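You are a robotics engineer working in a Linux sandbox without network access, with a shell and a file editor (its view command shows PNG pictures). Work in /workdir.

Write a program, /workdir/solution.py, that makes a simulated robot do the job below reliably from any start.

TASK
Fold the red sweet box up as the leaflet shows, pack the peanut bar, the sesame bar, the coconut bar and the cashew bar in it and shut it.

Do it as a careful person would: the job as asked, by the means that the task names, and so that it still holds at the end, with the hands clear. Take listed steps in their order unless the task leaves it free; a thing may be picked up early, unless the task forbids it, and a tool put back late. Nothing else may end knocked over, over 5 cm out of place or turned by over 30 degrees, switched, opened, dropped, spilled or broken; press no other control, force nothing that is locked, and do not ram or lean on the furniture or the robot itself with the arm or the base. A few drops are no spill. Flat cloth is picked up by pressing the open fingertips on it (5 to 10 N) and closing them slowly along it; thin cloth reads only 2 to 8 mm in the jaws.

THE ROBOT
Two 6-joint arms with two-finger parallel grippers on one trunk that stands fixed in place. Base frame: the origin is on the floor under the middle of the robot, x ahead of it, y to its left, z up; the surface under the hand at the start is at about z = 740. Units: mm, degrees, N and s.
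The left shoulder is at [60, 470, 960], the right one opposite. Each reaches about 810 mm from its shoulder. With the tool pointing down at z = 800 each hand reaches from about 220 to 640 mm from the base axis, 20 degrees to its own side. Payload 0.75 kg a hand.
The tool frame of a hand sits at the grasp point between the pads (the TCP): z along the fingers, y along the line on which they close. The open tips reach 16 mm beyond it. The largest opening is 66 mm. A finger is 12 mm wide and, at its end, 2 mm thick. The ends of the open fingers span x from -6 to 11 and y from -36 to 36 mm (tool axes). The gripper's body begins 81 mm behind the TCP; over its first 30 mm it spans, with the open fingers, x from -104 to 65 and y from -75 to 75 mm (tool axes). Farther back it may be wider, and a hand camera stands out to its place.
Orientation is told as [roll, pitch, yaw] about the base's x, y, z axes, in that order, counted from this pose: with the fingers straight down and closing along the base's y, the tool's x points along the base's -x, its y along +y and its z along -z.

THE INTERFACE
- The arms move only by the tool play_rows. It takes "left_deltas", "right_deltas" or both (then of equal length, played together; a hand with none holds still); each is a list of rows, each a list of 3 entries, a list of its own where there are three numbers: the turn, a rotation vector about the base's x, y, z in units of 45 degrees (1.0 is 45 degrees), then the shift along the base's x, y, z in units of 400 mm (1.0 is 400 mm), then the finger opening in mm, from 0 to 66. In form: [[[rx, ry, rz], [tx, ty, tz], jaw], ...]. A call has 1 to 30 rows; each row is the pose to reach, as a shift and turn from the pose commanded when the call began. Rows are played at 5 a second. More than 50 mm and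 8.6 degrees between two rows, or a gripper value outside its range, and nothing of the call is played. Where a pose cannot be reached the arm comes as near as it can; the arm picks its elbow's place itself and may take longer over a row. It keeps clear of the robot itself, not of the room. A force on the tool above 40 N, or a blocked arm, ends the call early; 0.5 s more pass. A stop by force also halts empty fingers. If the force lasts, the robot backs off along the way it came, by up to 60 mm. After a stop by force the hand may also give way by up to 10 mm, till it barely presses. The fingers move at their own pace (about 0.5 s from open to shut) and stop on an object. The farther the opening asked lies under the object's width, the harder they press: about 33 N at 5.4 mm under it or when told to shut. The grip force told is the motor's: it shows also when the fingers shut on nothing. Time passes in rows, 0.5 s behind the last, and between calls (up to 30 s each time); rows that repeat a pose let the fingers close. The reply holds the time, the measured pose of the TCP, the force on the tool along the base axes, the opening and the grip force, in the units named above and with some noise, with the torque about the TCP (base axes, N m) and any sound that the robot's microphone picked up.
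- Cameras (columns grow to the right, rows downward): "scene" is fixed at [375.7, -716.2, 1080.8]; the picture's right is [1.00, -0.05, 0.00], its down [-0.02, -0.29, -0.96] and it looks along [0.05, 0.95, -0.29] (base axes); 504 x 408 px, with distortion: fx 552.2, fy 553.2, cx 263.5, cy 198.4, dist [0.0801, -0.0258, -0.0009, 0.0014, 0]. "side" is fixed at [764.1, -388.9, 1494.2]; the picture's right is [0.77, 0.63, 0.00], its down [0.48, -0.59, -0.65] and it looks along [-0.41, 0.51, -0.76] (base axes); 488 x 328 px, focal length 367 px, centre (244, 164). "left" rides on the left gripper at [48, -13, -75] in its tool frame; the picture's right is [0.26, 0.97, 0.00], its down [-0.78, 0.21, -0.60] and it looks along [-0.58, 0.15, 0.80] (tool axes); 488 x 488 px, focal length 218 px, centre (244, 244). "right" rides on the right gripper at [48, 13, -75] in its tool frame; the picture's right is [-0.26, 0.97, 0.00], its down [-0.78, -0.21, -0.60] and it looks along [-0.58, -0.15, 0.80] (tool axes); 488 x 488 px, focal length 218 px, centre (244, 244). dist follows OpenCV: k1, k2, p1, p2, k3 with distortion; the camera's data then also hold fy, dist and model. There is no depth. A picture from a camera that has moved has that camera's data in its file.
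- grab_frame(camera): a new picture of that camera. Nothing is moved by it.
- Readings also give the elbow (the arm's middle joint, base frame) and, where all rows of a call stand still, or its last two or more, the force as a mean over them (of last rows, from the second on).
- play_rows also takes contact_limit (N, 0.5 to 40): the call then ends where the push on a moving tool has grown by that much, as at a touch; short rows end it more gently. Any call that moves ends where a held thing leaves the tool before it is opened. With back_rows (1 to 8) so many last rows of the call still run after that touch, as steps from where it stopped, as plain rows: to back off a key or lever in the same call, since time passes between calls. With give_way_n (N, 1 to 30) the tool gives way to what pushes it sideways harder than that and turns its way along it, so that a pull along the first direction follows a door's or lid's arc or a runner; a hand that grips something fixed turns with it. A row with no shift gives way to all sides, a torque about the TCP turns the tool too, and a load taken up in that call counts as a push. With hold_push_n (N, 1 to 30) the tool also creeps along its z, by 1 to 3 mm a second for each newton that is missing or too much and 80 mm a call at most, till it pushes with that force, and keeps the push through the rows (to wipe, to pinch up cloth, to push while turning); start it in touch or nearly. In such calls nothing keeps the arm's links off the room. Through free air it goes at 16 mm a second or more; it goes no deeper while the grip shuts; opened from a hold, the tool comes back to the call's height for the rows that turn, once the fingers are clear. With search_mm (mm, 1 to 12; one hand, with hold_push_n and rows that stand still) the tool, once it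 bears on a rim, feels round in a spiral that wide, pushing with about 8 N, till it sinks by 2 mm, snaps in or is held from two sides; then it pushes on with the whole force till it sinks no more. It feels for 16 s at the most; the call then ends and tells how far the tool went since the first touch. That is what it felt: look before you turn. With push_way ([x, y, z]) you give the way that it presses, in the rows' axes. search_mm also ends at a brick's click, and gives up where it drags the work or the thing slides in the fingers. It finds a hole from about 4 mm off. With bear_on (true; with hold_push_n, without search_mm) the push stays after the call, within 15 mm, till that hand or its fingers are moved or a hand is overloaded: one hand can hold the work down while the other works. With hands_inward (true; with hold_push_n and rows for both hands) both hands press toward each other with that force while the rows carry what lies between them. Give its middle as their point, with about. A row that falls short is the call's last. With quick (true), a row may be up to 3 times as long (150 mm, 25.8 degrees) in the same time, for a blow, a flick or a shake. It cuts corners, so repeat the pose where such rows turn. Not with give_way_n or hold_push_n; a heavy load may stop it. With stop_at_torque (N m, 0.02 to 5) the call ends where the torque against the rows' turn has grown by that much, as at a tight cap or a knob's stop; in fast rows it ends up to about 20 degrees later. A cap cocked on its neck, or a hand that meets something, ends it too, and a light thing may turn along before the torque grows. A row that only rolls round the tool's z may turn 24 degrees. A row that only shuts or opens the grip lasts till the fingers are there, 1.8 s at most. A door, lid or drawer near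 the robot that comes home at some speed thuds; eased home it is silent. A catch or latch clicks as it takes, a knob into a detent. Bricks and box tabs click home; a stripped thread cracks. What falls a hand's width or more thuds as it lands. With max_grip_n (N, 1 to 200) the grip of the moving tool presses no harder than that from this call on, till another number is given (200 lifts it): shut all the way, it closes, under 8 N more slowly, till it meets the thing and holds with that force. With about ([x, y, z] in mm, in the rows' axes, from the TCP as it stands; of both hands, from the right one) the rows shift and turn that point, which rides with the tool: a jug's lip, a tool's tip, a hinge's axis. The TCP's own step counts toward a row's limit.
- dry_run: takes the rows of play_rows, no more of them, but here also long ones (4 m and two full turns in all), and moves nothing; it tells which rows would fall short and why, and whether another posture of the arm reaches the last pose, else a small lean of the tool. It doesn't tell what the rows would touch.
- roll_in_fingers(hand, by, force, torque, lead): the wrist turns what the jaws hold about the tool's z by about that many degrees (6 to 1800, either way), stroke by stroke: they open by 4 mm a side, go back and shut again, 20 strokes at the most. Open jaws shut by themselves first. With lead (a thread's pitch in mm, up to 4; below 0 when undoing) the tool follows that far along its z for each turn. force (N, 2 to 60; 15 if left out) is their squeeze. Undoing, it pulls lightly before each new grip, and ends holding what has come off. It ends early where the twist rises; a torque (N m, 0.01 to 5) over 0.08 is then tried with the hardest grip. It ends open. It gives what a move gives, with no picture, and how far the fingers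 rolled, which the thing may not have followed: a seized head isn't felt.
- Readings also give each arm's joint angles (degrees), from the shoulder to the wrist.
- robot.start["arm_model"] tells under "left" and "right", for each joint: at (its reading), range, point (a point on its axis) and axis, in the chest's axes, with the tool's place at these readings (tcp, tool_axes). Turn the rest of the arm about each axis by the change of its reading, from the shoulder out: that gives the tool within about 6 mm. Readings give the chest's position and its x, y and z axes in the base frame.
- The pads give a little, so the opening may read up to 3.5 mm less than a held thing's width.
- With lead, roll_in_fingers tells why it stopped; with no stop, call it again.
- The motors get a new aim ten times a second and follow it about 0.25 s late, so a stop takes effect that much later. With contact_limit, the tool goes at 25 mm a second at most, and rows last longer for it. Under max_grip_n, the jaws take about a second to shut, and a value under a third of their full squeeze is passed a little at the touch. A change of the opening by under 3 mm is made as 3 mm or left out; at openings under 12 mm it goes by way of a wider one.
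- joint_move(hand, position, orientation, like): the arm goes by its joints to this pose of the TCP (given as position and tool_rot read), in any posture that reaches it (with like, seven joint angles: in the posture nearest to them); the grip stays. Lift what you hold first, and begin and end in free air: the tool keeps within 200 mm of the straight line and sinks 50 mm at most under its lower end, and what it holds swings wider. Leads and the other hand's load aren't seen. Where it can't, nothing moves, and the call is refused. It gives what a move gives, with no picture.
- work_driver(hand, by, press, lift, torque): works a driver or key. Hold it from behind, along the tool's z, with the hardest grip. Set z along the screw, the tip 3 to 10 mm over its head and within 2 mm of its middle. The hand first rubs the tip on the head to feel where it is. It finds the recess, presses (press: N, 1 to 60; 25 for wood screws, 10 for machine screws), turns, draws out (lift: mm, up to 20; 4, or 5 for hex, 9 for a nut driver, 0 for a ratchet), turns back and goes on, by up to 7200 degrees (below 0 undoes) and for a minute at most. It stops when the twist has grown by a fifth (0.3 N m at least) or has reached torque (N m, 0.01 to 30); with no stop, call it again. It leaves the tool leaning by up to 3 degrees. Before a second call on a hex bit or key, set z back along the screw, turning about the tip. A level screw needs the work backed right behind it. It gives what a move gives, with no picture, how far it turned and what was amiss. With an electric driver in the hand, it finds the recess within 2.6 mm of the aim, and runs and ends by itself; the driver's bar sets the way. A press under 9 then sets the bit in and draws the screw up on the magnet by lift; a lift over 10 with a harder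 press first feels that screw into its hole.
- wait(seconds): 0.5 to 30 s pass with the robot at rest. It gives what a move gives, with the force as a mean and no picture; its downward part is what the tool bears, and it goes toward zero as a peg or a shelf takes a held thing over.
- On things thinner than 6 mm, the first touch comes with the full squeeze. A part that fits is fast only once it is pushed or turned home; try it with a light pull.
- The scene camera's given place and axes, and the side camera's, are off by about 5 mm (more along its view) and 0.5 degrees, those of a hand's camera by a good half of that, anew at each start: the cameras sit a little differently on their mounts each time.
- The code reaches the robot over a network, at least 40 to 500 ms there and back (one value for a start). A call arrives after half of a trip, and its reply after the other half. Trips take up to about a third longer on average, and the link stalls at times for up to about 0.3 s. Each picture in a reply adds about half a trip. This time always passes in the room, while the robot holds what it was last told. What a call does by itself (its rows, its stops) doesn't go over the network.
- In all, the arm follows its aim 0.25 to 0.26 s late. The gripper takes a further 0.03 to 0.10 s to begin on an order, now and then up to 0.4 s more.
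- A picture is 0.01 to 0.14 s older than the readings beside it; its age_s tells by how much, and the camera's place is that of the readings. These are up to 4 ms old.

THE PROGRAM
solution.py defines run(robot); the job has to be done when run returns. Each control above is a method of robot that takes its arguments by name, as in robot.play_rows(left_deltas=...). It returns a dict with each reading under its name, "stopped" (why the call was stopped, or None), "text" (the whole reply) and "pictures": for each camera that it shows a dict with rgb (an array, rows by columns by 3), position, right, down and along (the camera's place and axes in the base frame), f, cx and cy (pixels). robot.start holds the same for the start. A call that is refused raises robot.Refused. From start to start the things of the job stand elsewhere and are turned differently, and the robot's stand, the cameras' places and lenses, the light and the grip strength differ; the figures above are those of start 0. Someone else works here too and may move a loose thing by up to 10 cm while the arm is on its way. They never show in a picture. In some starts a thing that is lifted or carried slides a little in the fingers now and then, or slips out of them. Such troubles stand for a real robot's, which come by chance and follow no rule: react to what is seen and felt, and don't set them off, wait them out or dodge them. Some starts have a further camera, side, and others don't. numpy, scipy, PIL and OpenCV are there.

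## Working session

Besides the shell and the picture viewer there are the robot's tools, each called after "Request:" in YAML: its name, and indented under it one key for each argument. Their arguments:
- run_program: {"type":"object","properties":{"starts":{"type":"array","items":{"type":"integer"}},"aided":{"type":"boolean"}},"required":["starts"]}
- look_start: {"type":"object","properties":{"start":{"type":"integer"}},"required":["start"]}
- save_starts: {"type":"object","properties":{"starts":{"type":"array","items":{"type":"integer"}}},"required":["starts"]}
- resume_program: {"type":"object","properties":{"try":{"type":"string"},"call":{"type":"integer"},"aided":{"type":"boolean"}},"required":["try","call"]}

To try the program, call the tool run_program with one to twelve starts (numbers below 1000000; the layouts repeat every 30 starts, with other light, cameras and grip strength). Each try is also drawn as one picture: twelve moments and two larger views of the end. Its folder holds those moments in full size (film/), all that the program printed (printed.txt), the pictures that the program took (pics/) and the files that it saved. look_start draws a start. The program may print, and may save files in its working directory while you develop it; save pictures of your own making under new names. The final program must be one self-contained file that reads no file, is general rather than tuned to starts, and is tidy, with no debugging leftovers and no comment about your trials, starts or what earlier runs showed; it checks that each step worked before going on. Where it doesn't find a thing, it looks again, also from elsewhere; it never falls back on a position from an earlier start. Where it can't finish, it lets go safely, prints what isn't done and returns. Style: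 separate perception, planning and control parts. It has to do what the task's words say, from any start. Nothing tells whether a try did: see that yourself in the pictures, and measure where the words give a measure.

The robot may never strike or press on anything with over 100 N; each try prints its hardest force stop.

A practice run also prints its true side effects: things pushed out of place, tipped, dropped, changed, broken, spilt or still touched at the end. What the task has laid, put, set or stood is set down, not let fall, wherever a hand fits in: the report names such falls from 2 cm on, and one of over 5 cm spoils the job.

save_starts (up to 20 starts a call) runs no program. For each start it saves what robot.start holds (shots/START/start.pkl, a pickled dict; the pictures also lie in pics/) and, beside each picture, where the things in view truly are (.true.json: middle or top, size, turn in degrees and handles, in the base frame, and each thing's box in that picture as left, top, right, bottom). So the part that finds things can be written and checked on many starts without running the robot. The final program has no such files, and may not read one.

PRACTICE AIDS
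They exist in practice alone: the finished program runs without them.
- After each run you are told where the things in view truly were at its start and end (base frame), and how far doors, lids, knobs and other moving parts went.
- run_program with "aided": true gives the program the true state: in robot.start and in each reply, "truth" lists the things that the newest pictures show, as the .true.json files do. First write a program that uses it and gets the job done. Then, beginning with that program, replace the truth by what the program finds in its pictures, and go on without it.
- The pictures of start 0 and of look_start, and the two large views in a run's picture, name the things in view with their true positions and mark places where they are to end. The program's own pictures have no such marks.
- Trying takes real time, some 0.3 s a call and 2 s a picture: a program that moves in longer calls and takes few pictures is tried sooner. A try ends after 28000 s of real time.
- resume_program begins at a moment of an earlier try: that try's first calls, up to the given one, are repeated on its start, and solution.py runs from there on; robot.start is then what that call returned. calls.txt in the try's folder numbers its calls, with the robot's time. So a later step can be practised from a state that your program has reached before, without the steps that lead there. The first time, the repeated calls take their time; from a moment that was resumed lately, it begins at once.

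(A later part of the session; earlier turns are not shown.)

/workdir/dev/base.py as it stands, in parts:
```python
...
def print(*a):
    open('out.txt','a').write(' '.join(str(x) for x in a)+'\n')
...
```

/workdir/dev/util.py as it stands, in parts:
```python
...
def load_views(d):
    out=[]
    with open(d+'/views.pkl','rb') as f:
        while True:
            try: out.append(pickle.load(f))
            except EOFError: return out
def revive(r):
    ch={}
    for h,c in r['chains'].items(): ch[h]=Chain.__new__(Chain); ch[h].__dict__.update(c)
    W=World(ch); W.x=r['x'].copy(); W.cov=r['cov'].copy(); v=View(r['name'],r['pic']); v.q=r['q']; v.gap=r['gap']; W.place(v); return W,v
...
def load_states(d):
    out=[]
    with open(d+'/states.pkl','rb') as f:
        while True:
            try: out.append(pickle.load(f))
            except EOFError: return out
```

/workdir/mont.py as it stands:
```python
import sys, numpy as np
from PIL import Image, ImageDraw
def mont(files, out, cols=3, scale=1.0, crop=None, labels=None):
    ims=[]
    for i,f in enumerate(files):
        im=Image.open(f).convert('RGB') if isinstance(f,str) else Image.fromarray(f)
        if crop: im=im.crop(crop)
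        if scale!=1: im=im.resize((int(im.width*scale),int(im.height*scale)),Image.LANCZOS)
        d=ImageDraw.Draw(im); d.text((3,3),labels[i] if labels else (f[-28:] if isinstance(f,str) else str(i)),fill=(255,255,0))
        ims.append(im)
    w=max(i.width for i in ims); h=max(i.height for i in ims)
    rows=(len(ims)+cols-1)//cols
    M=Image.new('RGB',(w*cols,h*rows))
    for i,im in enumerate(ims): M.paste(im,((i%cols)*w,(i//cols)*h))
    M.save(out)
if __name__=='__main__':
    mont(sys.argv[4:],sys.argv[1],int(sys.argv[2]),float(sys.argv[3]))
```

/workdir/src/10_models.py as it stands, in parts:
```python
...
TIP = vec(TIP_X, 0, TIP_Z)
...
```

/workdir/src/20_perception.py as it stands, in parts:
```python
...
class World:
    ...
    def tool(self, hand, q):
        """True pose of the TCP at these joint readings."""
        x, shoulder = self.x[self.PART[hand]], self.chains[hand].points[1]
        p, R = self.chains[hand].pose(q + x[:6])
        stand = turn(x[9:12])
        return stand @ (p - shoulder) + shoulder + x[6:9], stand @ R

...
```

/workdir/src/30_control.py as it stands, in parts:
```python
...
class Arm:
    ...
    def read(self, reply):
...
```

```bash
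cd /workdir && tail -6 runs/045_start2/calls.txt; python3 - <<'E'
exec(open('/workdir/dev/util.py').read())
S=load_states('runs/045_start2'); V=load_views('runs/045_start2'); W,v=revive(V[-1]); B=W.box
for r in S[-5:]:
    h='left'; p,R=W.tool(h,r[h]['q']); p2,R2=W.tool(h,r[h]['cmd']); print(r['n'],r[h]['q'],p+R@TIP,R[:,2],R[:,1],'cmd',p2+R2@TIP,r[h]['w'][:3],r[h]['trail'][:,0])
print(V[-1]['T'].get('peanut bar'))
E
rm -f tmp/*.png; python3 -c "
import cv2; im=cv2.imread('/workdir/runs/045_start2/film.png'); cv2.imwrite('/workdir/tmp/a.png',im[600:,60:1170])"
```

```text
470 984.9 s grab_frame
471 985.2 s grab_frame
472 990.4 s play_rows
473 991.9 s play_rows
474 993.5 s play_rows
475 994.8 s play_rows
469 [ 44.78  46.63  63.44  14.53  51.47 132.79] [462.06  11.91 822.18] [ 0.06 -0.36 -0.93] [-0.99 -0.15 -0.  ] cmd [475.76   5.4  848.13] [ 1.  -1.2 -1.4] [ 0.13  0.9  -7.23 -3.63  5.65  4.39]
472 [ 23.91  26.57 120.6   43.88  37.08  57.59] [352.71 236.05 759.35] [-0.13 -0.43 -0.89] [-0.96  0.28  0.01] cmd [363.42 232.21 766.49] [-1.3  4.  14.3] [ 0.1   1.22 -7.74 -3.08  5.94  3.63]
473 [ 25.57  23.65 124.59  43.04  31.09  59.73] [348.15 242.15 760.11] [-0.06 -0.39 -0.92] [-0.97  0.25 -0.04] cmd [348.71 246.73 757.13] [ 0.  -1.3 17.5] [ 1.35 -0.64 -2.7  -5.62  0.35  6.47]
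474 [ 25.53  23.67 124.62  42.4   31.27  61.6 ] [347.09 243.53 759.46] [-0.07 -0.39 -0.92] [-0.97  0.23 -0.03] cmd [342.2  252.85 751.12] [ 6.6 -5.6 25.3] [ 1.17 -0.12 -1.98 -6.61  0.4   6.94]
475 [ 25.41  23.55 124.68  42.55  31.27  61.76] [347.65 243.88 760.17] [-0.06 -0.39 -0.92] [-0.97  0.22 -0.03] cmd [337.5  256.95 746.88] [-2.7  1.4  3.8] [ 1.04  0.28 -1.45 -7.1   0.37  6.52]
{'name': 'peanut bar', 'centre': [338.0, 253.0, 748.0], 'size': [82.0, 34.0, 17.0], 'yaw': -105.0, 'tilt': 0, 'foot_top_z': [740.0, 757.0]}
```

View /workdir/tmp/a.png

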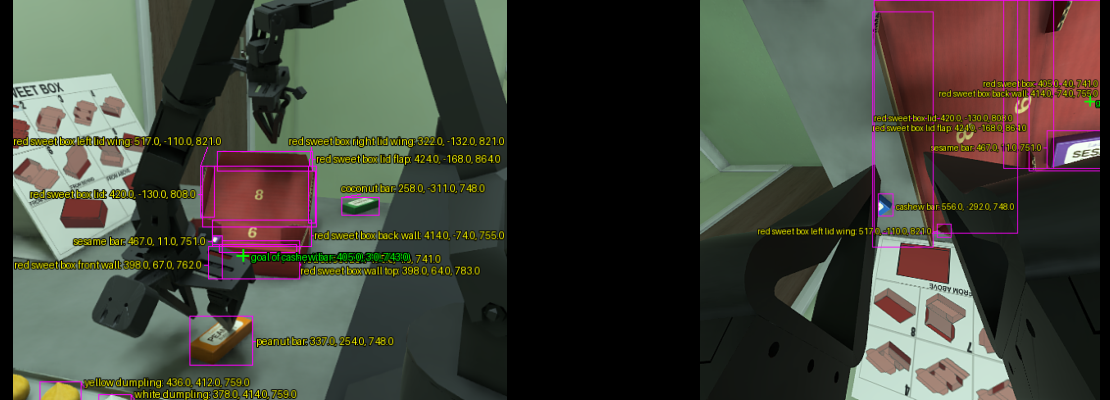

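```bash
cd /workdir && ls && ls src dev runs && wc -l src/*.py && cat build.sh o.sh
```

```text
__pycache__
build.sh
dev
mont.py
o.sh
pics
runs
shots
solution.py
src
start0
tmp
dev:
an1.py
an10.py
an11.py
an12.py
an13.py
an14.py
an15.py
an16.py
an17.py
an2.py
an3.py
an4.py
an5.py
an6.py
an7.py
an8.py
an9.py
base.py
dbg.py
e1.py
e2.py
e3.py
fake.py
kin.py
model.py
old_skills.py
ortho.py
ortho2.py
plot.py
see.py
util.py
x1.py
x10.py
x11.py
x12.py
x13.py
x14.py
x15.py
x16.py
x17.py
x18.py
x19.py
x2.py
x20.py
x21.py
x22.py
x23.py
x24.py
x25.py
x26.py
x27.py
x28.py
x29.py
x3.py
x30.py
x4.py
x5.py
x6.py
x7.py
x8.py
x9.py

runs:
003_start2
004_start2
005_start2
006_start2
006_start27
006_start3
007_start2
008_start2
009_start2
010_start2
011_start2
012_start2
013_start2
014_start2
015_start2
016_start2
017_start2
018_start2
019_start2
020_start2
021_start2
022_start2
023_start2
024_start2
025_start2
026_start2
027_start2
028_start2
029_start2
030_start2
031_start2
032_start2
033_start2
034_start2
035_start2
036_start2
037_start2
038_start2
039_start2
040_start2
041_start2
042_start2
043_start2
044_start2
045_start2

src:
00_head.py
10_models.py
20_perception.py
30_control.py
40_planning.py
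50_skills.py
   72 src/00_head.py
  207 src/10_models.py
  278 src/20_perception.py
  231 src/30_control.py
  112 src/40_planning.py
  165 src/50_skills.py
 1065 total
#!/bin/bash
# build.sh experiment.py [checkpoint]
cd /workdir
{ cat src/[0-8]*.py dev/dbg.py; if [ -n "$2" ]; then python3 -c "import base64;print('import base64\nCK=base64.b64decode(%r)'%base64.b64encode(open('$2','rb').read()))"; else echo "CK=None"; fi; cat $1; cat <<'F'
def run(robot):
    rig=restore(robot,CK) if CK else Rig(Spy(robot))
    try: experiment(rig)
    except Exception: log(traceback.format_exc())
F
} > solution.py; python3 -m py_compile solution.py
#!/bin/bash
d=$(ls -d /workdir/runs/*|tail -1); sed -E "s/ \['stopped in row.*//; s/; the commanded pose is now the measured one//; s/ (${1:-zzz}):[-0-9.]+//g" $d/out.txt | cut -c1-230
```

```bash
cd /workdir && cat src/00_head.py src/10_models.py src/20_perception.py
```

```text
"""Fold the red sweet box as the leaflet shows, pack the four bars in it and shut it.

Parts: models (box, hand, arm), perception, control, planning, the job.
Units: mm, degrees, N.  Box axes: u towards the lid, v to the left, w up.
"""
import cv2
import numpy as np
from scipy.ndimage import map_coordinates
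from scipy.spatial import cKDTree
from scipy.spatial.transform import Rotation

HANDS = ("left", "right")
SIGN = {"left": 1, "right": -1}
OTHER = {"left": "right", "right": "left"}
TABLE = 740.0
UP = np.array([0.0, 0.0, 1.0])
DOWNWARD = np.diag([-1.0, 1.0, -1.0])
DEG = np.pi / 180


class Trouble(Exception):
    """A step did not work and cannot be mended."""


def vec(*values):
    return np.array(values, float)


def unit(v):
    return np.asarray(v, float) / np.linalg.norm(v)


def turn(rotvec):
    """Rotation matrix of a rotation vector given in degrees."""
    return cv2.Rodrigues(np.asarray(rotvec, float) * DEG)[0]


def turn_of(R):
    """Rotation vector, in degrees, of a rotation matrix."""
    return Rotation.from_matrix(R).as_rotvec(degrees=True)


def attitude(roll, pitch, yaw):
    return turn((0, 0, yaw)) @ turn((0, pitch, 0)) @ turn((roll, 0, 0)) @ DOWNWARD


def leaning(tilt, toward, yaw=0.0):
    """Axes of a hand that points down at this yaw and then leans its wrist towards a compass angle."""
    return turn(tilt * vec(-sind(toward), cosd(toward), 0)) @ attitude(0, 0, yaw)


def squared_up(M):
    u, _, v = np.linalg.svd(np.asarray(M, float))
    return u @ v


def skew(v):
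    return np.array([[0, -v[2], v[1]], [v[2], 0, -v[0]], [-v[1], v[0], 0]])


def wrap(angle, period=360.0):
    return (angle + period / 2) % period - period / 2


def cosd(a):
    return np.cos(a * DEG)


def sind(a):
    return np.sin(a * DEG)


# ======================================================================== models

CARD = 3.0


def blank_panels():
    """name -> (parent, point on the crease, crease axis, outline), all as the blank lies flat."""
    def strip(u0, u1, v0, v1=None):
        return [(u0, -v0), (u1, -(v1 or v0)), (u1, v1 or v0), (u0, v0)]

    panels = {
        "base": (None, (0, 0), (1, 0), strip(-62.6, 62.6, 101.5)),
        "front": ("base", (-62.6, 0), (0, 1), strip(-103.7, -62.6, 101.5)),
        "top": ("front", (-103.7, 0), (0, 1), strip(-110.4, -103.7, 98.8)),
        "inner": ("top", (-110.4, 0), (0, 1), strip(-148.5, -110.4, 96, 98.8)),
        "back": ("base", (62.6, 0), (0, -1), strip(62.6, 103.4, 101.5)),
        "lid": ("back", (103.4, 0), (0, -1), strip(103.4, 218.9, 97.1)),
        "flap": ("lid", (218.9, 0), (0, -1), strip(218.9, 251.2, 93, 81)),
    }
    for hand, s in SIGN.items():
        def mirrored(*points):
            return [(u, s * v) for u, v in points][::s]

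        panels[hand + " side"] = ("base", (0, s * 101.5), (s, 0), mirrored(
            (-59.2, 101.5), (59.2, 101.5), (59.2, 142.7), (-59.2, 142.7)))
        panels[hand + " front ear"] = (hand + " side", (-59.2, 0), (0, 1), mirrored(
            (-112.4, 104), (-59.2, 104), (-59.2, 141.2), (-92, 141.2), (-112.4, 131)))
        panels[hand + " back ear"] = (hand + " side", (59.2, 0), (0, -1), mirrored(
            (59.2, 104), (107.6, 104), (107.6, 131), (88, 141.2), (59.2, 141.2)))
        panels[hand + " wing"] = ("lid", (0, s * 97.1), (s, 0), mirrored(
            (109.5, 97.1), (211, 97.1), (199, 130.2), (147, 130.2), (132, 123.5), (119, 112.5)))
    return panels


PANELS = blank_panels()
INDEX = {name: i for i, name in enumerate(PANELS)}
OUTLINES = [np.array(panel[3], float) for panel in PANELS.values()]


def carried_by():
    """[i, j] tells whether folding crease j moves panel i."""
    table = np.zeros((len(PANELS), len(PANELS)), bool)
    for name, i in INDEX.items():
        while name != "base":
            table[i, INDEX[name]] = True
            name = PANELS[name][0]
    return table


def rim_samples(step=4.0):
    """Rows of (panel, u, v, du, dv) along all outlines."""
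    rows = []
    for i, outline in enumerate(OUTLINES):
        for a, b in zip(outline, np.roll(outline, -1, 0)):
            n = max(1, int(np.linalg.norm(b - a) / step))
            rows += [(i, *(a + (b - a) * (k + 0.5) / n), *unit(b - a)) for k in range(n)]
    return np.array(rows)


def half_spaces(outline):
    edge = np.roll(outline, -1, 0) - outline
    sides = np.c_[edge[:, 1], -edge[:, 0], np.zeros(len(edge))] / np.linalg.norm(edge, axis=1)[:, None]
    return np.vstack([sides, UP, -UP]), np.r_[(sides[:, :2] * outline).sum(1), CARD, 0]


CARRIED_BY = carried_by()
RIM = rim_samples()
SOLIDS = [half_spaces(outline) for outline in OUTLINES]


class Box:
    """The box in one state: x, y, z, two tilts and yaw of its base, then the crease angles."""

    def __init__(self, state):
        self.state = np.array(state, float)
        self.p = self.state[:3]
        self.yaw = self.state[5]
        self.R = turn((*self.state[3:5], 0)) @ turn((0, 0, self.yaw))
        axes, origins, pivots, hinges = [], [], [], []
        for i, (parent, crease, axis, _) in enumerate(PANELS.values()):
            R, t = (axes[INDEX[parent]], origins[INDEX[parent]]) if parent else (self.R, self.p)
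            crease, axis = vec(*crease, CARD / 2), vec(*axis, 0)
            fold = turn(axis * (self.state[5 + i] if parent else 0))
            pivots.append(R @ crease + t)
            hinges.append(R @ axis)
            axes.append(R @ fold)
            origins.append(t + R @ (crease - fold @ crease))
        self.axes, self.origins = np.array(axes), np.array(origins)
        self.pivots, self.hinges = np.array(pivots), np.array(hinges)

    def __getitem__(self, name):
        return self.state[5 + INDEX[name]]

    def folded(self, angles):
        state = self.state.copy()
        for name, angle in angles.items():
            state[5 + INDEX[name]] = angle
        return Box(state)

    def at(self, u, v, w=0.0, panel="base"):
        """Where a point given on the flat blank is now; w is 0 on the outer face."""
        return self.axes[INDEX[panel]] @ vec(u, v, w) + self.origins[INDEX[panel]]

    def local(self, points):
        return (points - self.p) @ self.R

    def distances(self, points):
        """For each panel, roughly how near the nearest of these points comes to it."""
        return vec(*[((points - t) @ R @ normals.T - offsets).max(1).min()
                     for R, t, (normals, offsets) in zip(self.axes, self.origins, SOLIDS)])

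    def first_hit(self, eye, rays):
        """For rays eye + t * ray: the panel met first (or -1) and its t."""
        nearest, panel = np.full(len(rays), np.inf), np.full(len(rays), -1)
        for i, (normals, offsets) in enumerate(SOLIDS):
            slope = rays @ self.axes[i] @ normals.T
            slope[np.abs(slope) < 1e-9] = 1e-9
            t = (offsets - normals @ ((eye - self.origins[i]) @ self.axes[i])) / slope
            enter, leave = np.where(slope < 0, t, -np.inf).max(1), np.where(slope > 0, t, np.inf).min(1)
            hit = (enter < leave) & (enter > 0) & (enter < nearest)
            nearest[hit], panel[hit] = enter[hit], i
        return panel, nearest


TIP_X, TIP_Z = 2.8, 15.6
TIP = vec(TIP_X, 0, TIP_Z)


def shell(*sections, step=9.0):
    """Points on a solid given by its cross-sections (z, x from, x to, y from, y to)."""
    def spaced(a, b, length):
        return np.linspace(a, b, 2 + int(length / step))

    points = []
    for a, b in zip(sections, sections[1:]):
        for z, x0, x1, y0, y1 in spaced(a, b, abs(b[0] - a[0])):
            points += [(x, y, z) for x in spaced(x0, x1, x1 - x0) for y in spaced(y0, y1, y1 - y0)
                       if x in (x0, x1) or y in (y0, y1) or z in (sections[0][0], sections[-1][0])]
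    return np.array(points)


FINGER = shell((TIP_Z, -2.3, 7.9, 0, 2.4), (-25, -21, 19, 3.3, 19), (-48, -31, 28, 5, 25), (-81, -24, 20, 6, 27), step=5)
GRIPPER = np.vstack([shell((z0, *section), (z1, *section), step=12) for z0, z1, *section in (
    (-77, -105, -33, 22, -75, 75), (-72, -97, 22, 65, -28, 28), (-98, -140, -105, -38, -25, 25),
    (-105, -225, -40, 28, -36, 36))])
BALL = np.array([unit(p) for p in shell((-1, -1, 1, -1, 1), (1, -1, 1, -1, 1), step=0.6)])
STAND_FRONT, STAND_TOP = 178.0, 833.0


def hand_points(jaw):
    """Points all over a hand with this opening, in its tool frame."""
    finger = FINGER + vec(0, jaw / 2, 0)
    return np.vstack([finger, finger * vec(1, -1, 1), GRIPPER])


def camera_mount(hand):
    """Nominal place and axes (right, down, along as columns) of a hand's camera in its tool frame."""
    s = SIGN[hand]
    axes = [[s * 0.2555, 0.9668, 0], [-0.7755, s * 0.205, -0.597], [-0.5773, s * 0.1523, 0.8022]]
    return vec(48.2, -s * 13.1, -74.4), squared_up(np.transpose(axes))


class Chain:
    """Kinematics of one arm by its readings, from the robot's own description."""

    def __init__(self, model, chest, chest_axes):
        used = [0, 1, 3, 4, 5, 6]
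        R = squared_up(np.transpose(chest_axes))
        self.at = np.array(model["at"])[used]
        self.limits = np.array(model["range"])[used].T
        self.points = np.array(model["point"])[used] @ R.T + chest
        self.axes = np.array([unit(R @ model["axis"][j]) for j in used])
        self.tcp = R @ model["tcp"] + chest
        self.tool = R @ squared_up(np.transpose(model["tool_axes"]))

    def frames(self, q):
        R, t, points, axes = np.eye(3), np.zeros(3), [], []
        for angle, point, axis in zip(q - self.at, self.points, self.axes):
            points.append(R @ point + t)
            axes.append(R @ axis)
            step = turn(axis * angle)
            t = t + R @ (point - step @ point)
            R = R @ step
        return R @ self.tcp + t, R @ self.tool, np.array(points), np.array(axes)

    def pose(self, q):
        return self.frames(q)[:2]

    def jacobian(self, q, point=None):
        """mm and degrees of a point riding on the tool, for each degree of each joint."""
        p, _, points, axes = self.frames(q)
        return np.vstack([np.cross(axes, (p if point is None else point) - points).T * DEG, axes.T])

    def solve(self, p, R, q):
        """Joint angles near q for this pose, and by how much they miss it."""
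        weight = vec(1, 1, 1, 3, 3, 3)
        for _ in range(40):
            p1, R1, points, axes = self.frames(q)
            miss = np.r_[p - p1, cv2.Rodrigues(R @ R1.T)[0].ravel() / DEG] * weight
            if np.abs(miss).max() < 0.02:
                break
            J = np.vstack([np.cross(axes, p1 - points).T * DEG, axes.T]) * weight[:, None]
            step = np.linalg.solve(J.T @ J + 0.003 * np.eye(6), J.T @ miss)
            q = np.clip(q + step * min(1, 18 / np.abs(step).max()), *self.limits)
        return q, np.linalg.norm(miss)


# ==================================================================== perception

class View:
    """One picture with its camera.  eye and R are moved to their best estimates by World."""

    def __init__(self, name, picture):
        self.name, self.rgb = name, picture["rgb"]
        self.eye = self.told_eye = np.array(picture["position"], float)
        self.R = self.told_R = squared_up(np.transpose([picture[k] for k in ("right", "down", "along")]))
        self.focal = vec(picture["f"], picture.get("fy") or picture["f"])
        self.centre = vec(picture["cx"], picture["cy"]) - 0.5
        self.dist = picture.get("dist")
        self.q = self.gap = None
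        self.image = cv2.GaussianBlur(self.rgb.astype(np.float32), (0, 0), 0.7)
        r, g, b = cv2.split(self.image)
        self.size = vec(r.shape[1], r.shape[0])
        self.light = np.maximum(r, np.maximum(g, b))
        self.redness = r - np.maximum(g, b)
        self.red = ((self.redness > 0.22 * r + 4) & (g - b < 0.5 * self.redness)).astype(np.float32)
        self.dark = 0.27 * np.percentile(self.light, 85)

    def project(self, points):
        X = (points - self.eye) @ self.R
        depth = np.maximum(X[..., 2], 1e-3)
        x, y = X[..., 0] / depth, X[..., 1] / depth
        if self.dist is not None:
            k1, k2, p1, p2, k3 = self.dist
            r2 = np.minimum(x * x + y * y, 1)
            k = 1 + r2 * (k1 + r2 * (k2 + r2 * k3))
            x, y = x * k + 2 * p1 * x * y + p2 * (r2 + 2 * x * x), y * k + p1 * (r2 + 2 * y * y) + 2 * p2 * x * y
        return np.stack([x, y], -1) * self.focal + self.centre

    def rays(self, pixels):
        x = (np.asarray(pixels, float) - self.centre) / self.focal
        if self.dist is not None and x.size:
            x = cv2.undistortPoints(x.reshape(-1, 1, 2), np.eye(3), vec(*self.dist)).reshape(x.shape)
        return np.concatenate([x, np.ones(x.shape[:-1] + (1,))], -1) @ self.R.T

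    def shows(self, points, pixels, border=3):
        ahead = (points - self.eye) @ self.R[:, 2] > 25
        return ahead & (pixels > border).all(-1) & (pixels < self.size - 1 - border).all(-1)

    def slope(self, points, normals):
        """Pixels along each picture normal for a shift of each point by 1 mm along x, y, z."""
        X, n = (points - self.eye) @ self.R, normals * self.focal
        return np.c_[n / X[:, 2:], -(n * X[:, :2]).sum(1) / X[:, 2] ** 2] @ self.R.T


def sample(image, pixels):
    return map_coordinates(image, [pixels[..., 1], pixels[..., 0]], order=1, mode="nearest")


def across(view, points, tangents, inward):
    """Pixels of edge points, their picture normals pointing away from inward, and pixels per mm."""
    pixels = view.project(points)
    along = view.project(points + tangents) - pixels
    scale = np.linalg.norm(along, axis=1) + 1e-9
    normals = np.c_[along[:, 1], -along[:, 0]] / scale[:, None]
    normals *= -np.sign(((view.project(inward) - pixels) * normals).sum(1))[:, None]
    return pixels, normals, scale


def steepest_fall(profiles, allowed, steps, least):
    """Where each profile (at half-pixel steps) falls most, and whether it falls enough."""
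    fall, steps = profiles[:, 4:-8] - profiles[:, 8:-4], steps[6:-6]
    score = np.where(allowed, fall, 0) * (1 - 0.3 * (steps / steps[-1]) ** 2)
    rows, j = np.arange(len(score)), score.argmax(1)
    found = (score[rows, j] > least) & (j > 0) & (j < len(steps) - 1)
    j = np.clip(j, 1, len(steps) - 2)
    a, b, c = fall[rows, j - 1], fall[rows, j], fall[rows, j + 1]
    return steps[j] + 0.25 * np.clip((a - c) / np.minimum(a - 2 * b + c, -1e-6), -2, 2), found


def search_lines(pixels, normals, reach):
    steps = np.arange(-reach - 3, reach + 3.01, 0.5)
    return steps, pixels[:, None] + normals[:, None] * steps[None, :, None]


def box_edges(box, view, reach):
    """Match the outline of the box against the red in the picture.

    Returns the panels, points, picture normals, matched pixels and weights of the matches.
    """
    panel = RIM[:, 0].astype(int)
    axes = box.axes[panel]
    outer = np.einsum("nij,nj->ni", axes[:, :, :2], RIM[:, 1:3]) + box.origins[panel]
    tangent, face = np.einsum("nij,nj->ni", axes[:, :, :2], RIM[:, 3:5]), axes[:, :, 2]
    outward = np.cross(tangent, face)
    inner_seen = (((view.eye - outer) * face).sum(1) > CARD / 2)[:, None]
    near, far = outer + face * CARD * inner_seen, outer + face * CARD * ~inner_seen
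    rim_seen = ((view.eye - outer) * outward).sum(1) > 0
    rim_lit = (rim_seen & (outward[:, 2] > np.where(inner_seen, face, -face)[:, 2] - 0.3))[:, None]
    points = np.where(rim_lit, far, near)
    pixels, normals, scale = across(view, points, tangent, np.where(rim_lit, near, points - outward))
    dark_rim = np.where(rim_seen, np.abs(((view.project(far) - pixels) * normals).sum(1)), 0)[:, None]
    i = np.nonzero(view.shows(points, pixels) & (scale > 0.12))[0]
    sight = points[i] - view.eye
    i = i[box.first_hit(view.eye, sight)[1] > 1 - 1.5 / np.linalg.norm(sight, axis=1)]
    for beyond in (1.0, 3.0):
        i = i[box.first_hit(view.eye, view.rays(pixels[i] + normals[i] * (dark_rim[i] + beyond)))[0] < 0]
    steps, lines = search_lines(pixels[i], normals[i], reach)
    red = sample(view.red, lines)
    behind = sample(view.light, lines[:, 12:] + (normals[i] * dark_rim[i])[:, None])
    allowed = (red[:, :-12] > 0.5) & (red[:, 12:] < 0.5) & (behind > view.dark)
    shift, found = steepest_fall(sample(view.redness, lines), allowed, steps, 6)
    i, shift = i[found], shift[found]
    return panel[i], points[i], normals[i], pixels[i] + normals[i] * shift[:, None], np.minimum(1, scale[i] * 4 / 3)


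def finger_edges(view, p, R, reach):
    """Match the ends of the open fingers against the dark shapes in their own camera's picture."""
    s, points, tangents, inward = SIGN[view.name], [], [], []
    for side, near_x, far_x in ((-s, 13.7, -3.2), (s, 12.9, -5.9)):
        corners = [vec(x, side * view.gap / 2, z) for x, z in ((near_x, 0), (7.9, TIP_Z), (-2.3, TIP_Z), (far_x, 0))]
        for a, b in zip(corners, corners[1:]):
            for t in np.linspace(0.2, 0.8, 7):
                points.append(a + (b - a) * t)
                tangents.append(unit(b - a))
                inward.append(vec(TIP_X, a[1], 5))
    points = np.array(points) @ R.T + p
    pixels, normals, _ = across(view, points, np.array(tangents) @ R.T, np.array(inward) @ R.T + p)
    steps, lines = search_lines(pixels, normals, reach)
    light = sample(view.light, lines)
    allowed = (light[:, :-12] < 1.3 * view.dark) & (light[:, 12:] > 1.7 * light[:, :-12])
    shift, found = steepest_fall(-light, allowed, steps, 12)
    return points[found], normals[found], (pixels + normals * shift[:, None])[found]


def find_blank(views):
    """x, y and yaw of the flat blank, by matching its shape to the red seen on the table."""
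    cell = 5.0
    x, y = np.meshgrid(np.arange(-100, 900, cell), np.arange(-700, 700, cell))
    table = np.stack([x, y, np.full_like(x, TABLE + CARD)], -1)
    votes = np.zeros(x.shape, np.float32)
    for view in views:
        pixels = view.project(table)
        seen = view.shows(table, pixels) & (sample(view.light, pixels) > view.dark)
        votes += seen * (2 * sample(view.red, pixels) - 1) * (0.5 if view.name in HANDS else 1)
    half, best = 60, (-np.inf,)
    for yaw in range(-180, 180, 3):
        shape = np.zeros((2 * half + 1, 2 * half + 1), np.uint8)
        for outline in OUTLINES:
            corners = outline @ turn((0, 0, yaw))[:2, :2].T / cell + half
            cv2.fillConvexPoly(shape, np.int32(corners * 16), 1, shift=4)
        pattern = 2.0 * shape - cv2.dilate(shape, np.ones((7, 7), np.uint8))
        pattern[cv2.erode(shape, np.ones((9, 9), np.uint8)) > 0] = 0.3
        score = cv2.filter2D(votes, -1, pattern.astype(np.float32), borderType=cv2.BORDER_CONSTANT)
        score += 0.5 * pattern[pattern < 0].sum() * len(views)
        k = np.unravel_index(score.argmax(), score.shape)
        best = max(best, (score[k], x[k], y[k], yaw))
    return best[1:]


class World:
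    """One Gaussian estimate of the arms' reading errors, the cameras' mounts and the box."""

    ARM_SPREAD = [1.2, 0.8, 0.8, 2.8, 1.8, 3.0] + [2.5] * 3 + [0.3] * 3 + [3.0] * 3 + [0.3] * 3
    PART = {"left": slice(0, 18), "right": slice(18, 36), "scene": slice(36, 42), "side": slice(42, 48),
            "box": slice(48, 53 + len(PANELS))}

    def __init__(self, chains):
        self.chains = chains
        fixed = [6.0] * 3 + [0.5] * 3
        spread = self.ARM_SPREAD * 2 + fixed * 2 + [20, 20, 0.1, 0.05, 0.05, 5] + [0.3] * (len(PANELS) - 1)
        self.x = np.zeros(len(spread))
        self.x[self.PART["box"].start + 2] = TABLE
        self.cov = np.diag(np.square(spread))

    @property
    def box(self):
        return Box(self.x[self.PART["box"]])

    def slot(self, name):
        pose = {"x": 0, "y": 1, "z": 2, "roll": 3, "pitch": 4, "yaw": 5}
        return self.PART["box"].start + (pose[name] if name in pose else 5 + INDEX[name])

    def expect(self, name, value, spread):
        """Forget what was known of one number of the box and take this guess for it."""
        i = self.slot(name)
        self.cov[i, :] = self.cov[:, i] = 0
        self.cov[i, i] = spread ** 2
        if value is not None:
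            self.x[i] = value

    def spread(self, name):
        return np.sqrt(self.cov[self.slot(name), self.slot(name)])

    def tool(self, hand, q):
        """True pose of the TCP at these joint readings."""
        x, shoulder = self.x[self.PART[hand]], self.chains[hand].points[1]
        p, R = self.chains[hand].pose(q + x[:6])
        stand = turn(x[9:12])
        return stand @ (p - shoulder) + shoulder + x[6:9], stand @ R

    def joints(self, hand, p, R, near):
        """Joint readings at which the TCP truly has this pose, and by how much they miss it."""
        x, shoulder = self.x[self.PART[hand]], self.chains[hand].points[1]
        stand = turn(x[9:12]).T
        q, miss = self.chains[hand].solve(stand @ (p - x[6:9] - shoulder) + shoulder, stand @ R, near + x[:6])
        return q - x[:6], miss

    def place(self, view, jitter=np.zeros(6)):
        """Put the view's camera at its best estimate; returns how that depends on the unknowns."""
        part, D = self.PART[view.name], np.zeros((6, len(self.x)))
        x = self.x[part]
        if view.name in HANDS:
            p, R = self.tool(view.name, view.q)
            offset, axes = camera_mount(view.name)
            view.eye, view.R = p + R @ (offset + x[12:15]), R @ turn(x[15:18]) @ axes
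            chain, zero = self.chains[view.name], np.zeros((3, 3))
            D[:, part] = np.hstack([chain.jacobian(view.q + x[:6], view.eye), np.block(
                [[np.eye(3), -skew(view.eye - chain.points[1]) * DEG, R, zero], [zero, np.eye(3), zero, R]])])
        else:
            view.eye, view.R = view.told_eye + x[:3], turn(x[3:]) @ view.told_R
            D[:, part] = np.eye(6)
        view.eye, view.R = view.eye + jitter[:3], turn(jitter[3:]) @ view.R
        return D

    def absorb(self, views, reaches=(8, 5, 3, 3), fingers=False, jitter=1.0):
        """Refine all unknowns by these views; returns the number of good edge matches."""
        n, prior = len(self.x), np.r_[self.x, np.zeros(6 * len(views))]
        stiffness = np.diag(np.r_[np.zeros(n), np.tile(1 / np.square(jitter * vec(.4, .4, .4, .1, .1, .1)), len(views))])
        stiffness[:n, :n] = np.linalg.inv(self.cov)
        state = prior.copy()
        for reach in reaches:
            noise, matches = max(0.7, reach / 5), [None] * len(views)
            for _ in range(4):
                box, normal, pull, good = self.box, stiffness.copy(), stiffness @ (prior - state), 0
                for k, view in enumerate(views):
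                    own = slice(n + 6 * k, n + 6 * k + 6)
                    D = self.place(view, state[own])
                    if matches[k] is None:
                        matches[k] = self._match(box, view, reach, fingers)
                    J, miss, weight = self._linearise(box, view, D, *matches[k], len(state), own)
                    weight = weight / (1 + (miss / noise) ** 2) / (3 * noise ** 2)
                    normal += J.T @ (J * weight[:, None])
                    pull += J.T @ (weight * miss)
                    good += int((np.abs(miss) < 1).sum())
                state += np.linalg.solve(normal, pull)
                self.x = state[:n].copy()
        self.cov = np.linalg.inv(normal)[:n, :n]
        return good

    def _match(self, box, view, reach, fingers):
        panel, points, normals, pixels, weight = box_edges(box, view, reach)
        flat = np.einsum("ni,nij->nj", points - box.origins[panel], box.axes[panel])
        own = None
        if fingers and view.name in HANDS and view.gap > 60:
            p, R = self._tool_of(view)
            tips, tip_normals, tip_pixels = finger_edges(view, p, R, reach)
            own = (tips - p) @ R, tip_normals, tip_pixels
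        return (panel, flat, normals, pixels, weight), own

    def _tool_of(self, view):
        x, (offset, axes) = self.x[self.PART[view.name]], camera_mount(view.name)
        R = view.R @ (turn(x[15:18]) @ axes).T
        return view.eye - R @ (offset + x[12:15]), R

    def _linearise(self, box, view, D, edges, tips, size, own):
        panel, flat, normals, pixels, weight = edges
        points = np.einsum("nij,nj->ni", box.axes[panel], flat) + box.origins[panel]
        G, J, first = view.slope(points, normals), np.zeros((len(panel), size)), self.PART["box"].start
        J[:, own] = -np.c_[G, np.cross(points - view.eye, G) * DEG]
        J[:, :len(self.x)] = J[:, own] @ D
        J[:, first:first + 6] = np.c_[G, np.cross(points - box.p, G) * DEG]
        swing = (np.cross(box.hinges, points[:, None] - box.pivots) * G[:, None]).sum(2) * DEG
        J[:, first + 6:len(self.x)] = (swing * CARRIED_BY[panel])[:, 1:]
        miss = ((pixels - view.project(points)) * normals).sum(1)
        if tips is not None:
            p, R = self._tool_of(view)
            points, mount = tips[0] @ R.T + p, self.PART[view.name].start + 12
            G, K = view.slope(points, tips[1]), np.zeros((len(points), size))
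            K[:, mount:mount + 6] = -np.c_[G @ R, np.cross(points - view.eye, G) @ R * DEG]
            J, weight = np.vstack([J, K]), np.r_[weight, np.ones(len(K))]
            miss = np.r_[miss, ((tips[2] - view.project(points)) * tips[1]).sum(1)]
        return J, miss, weight
```

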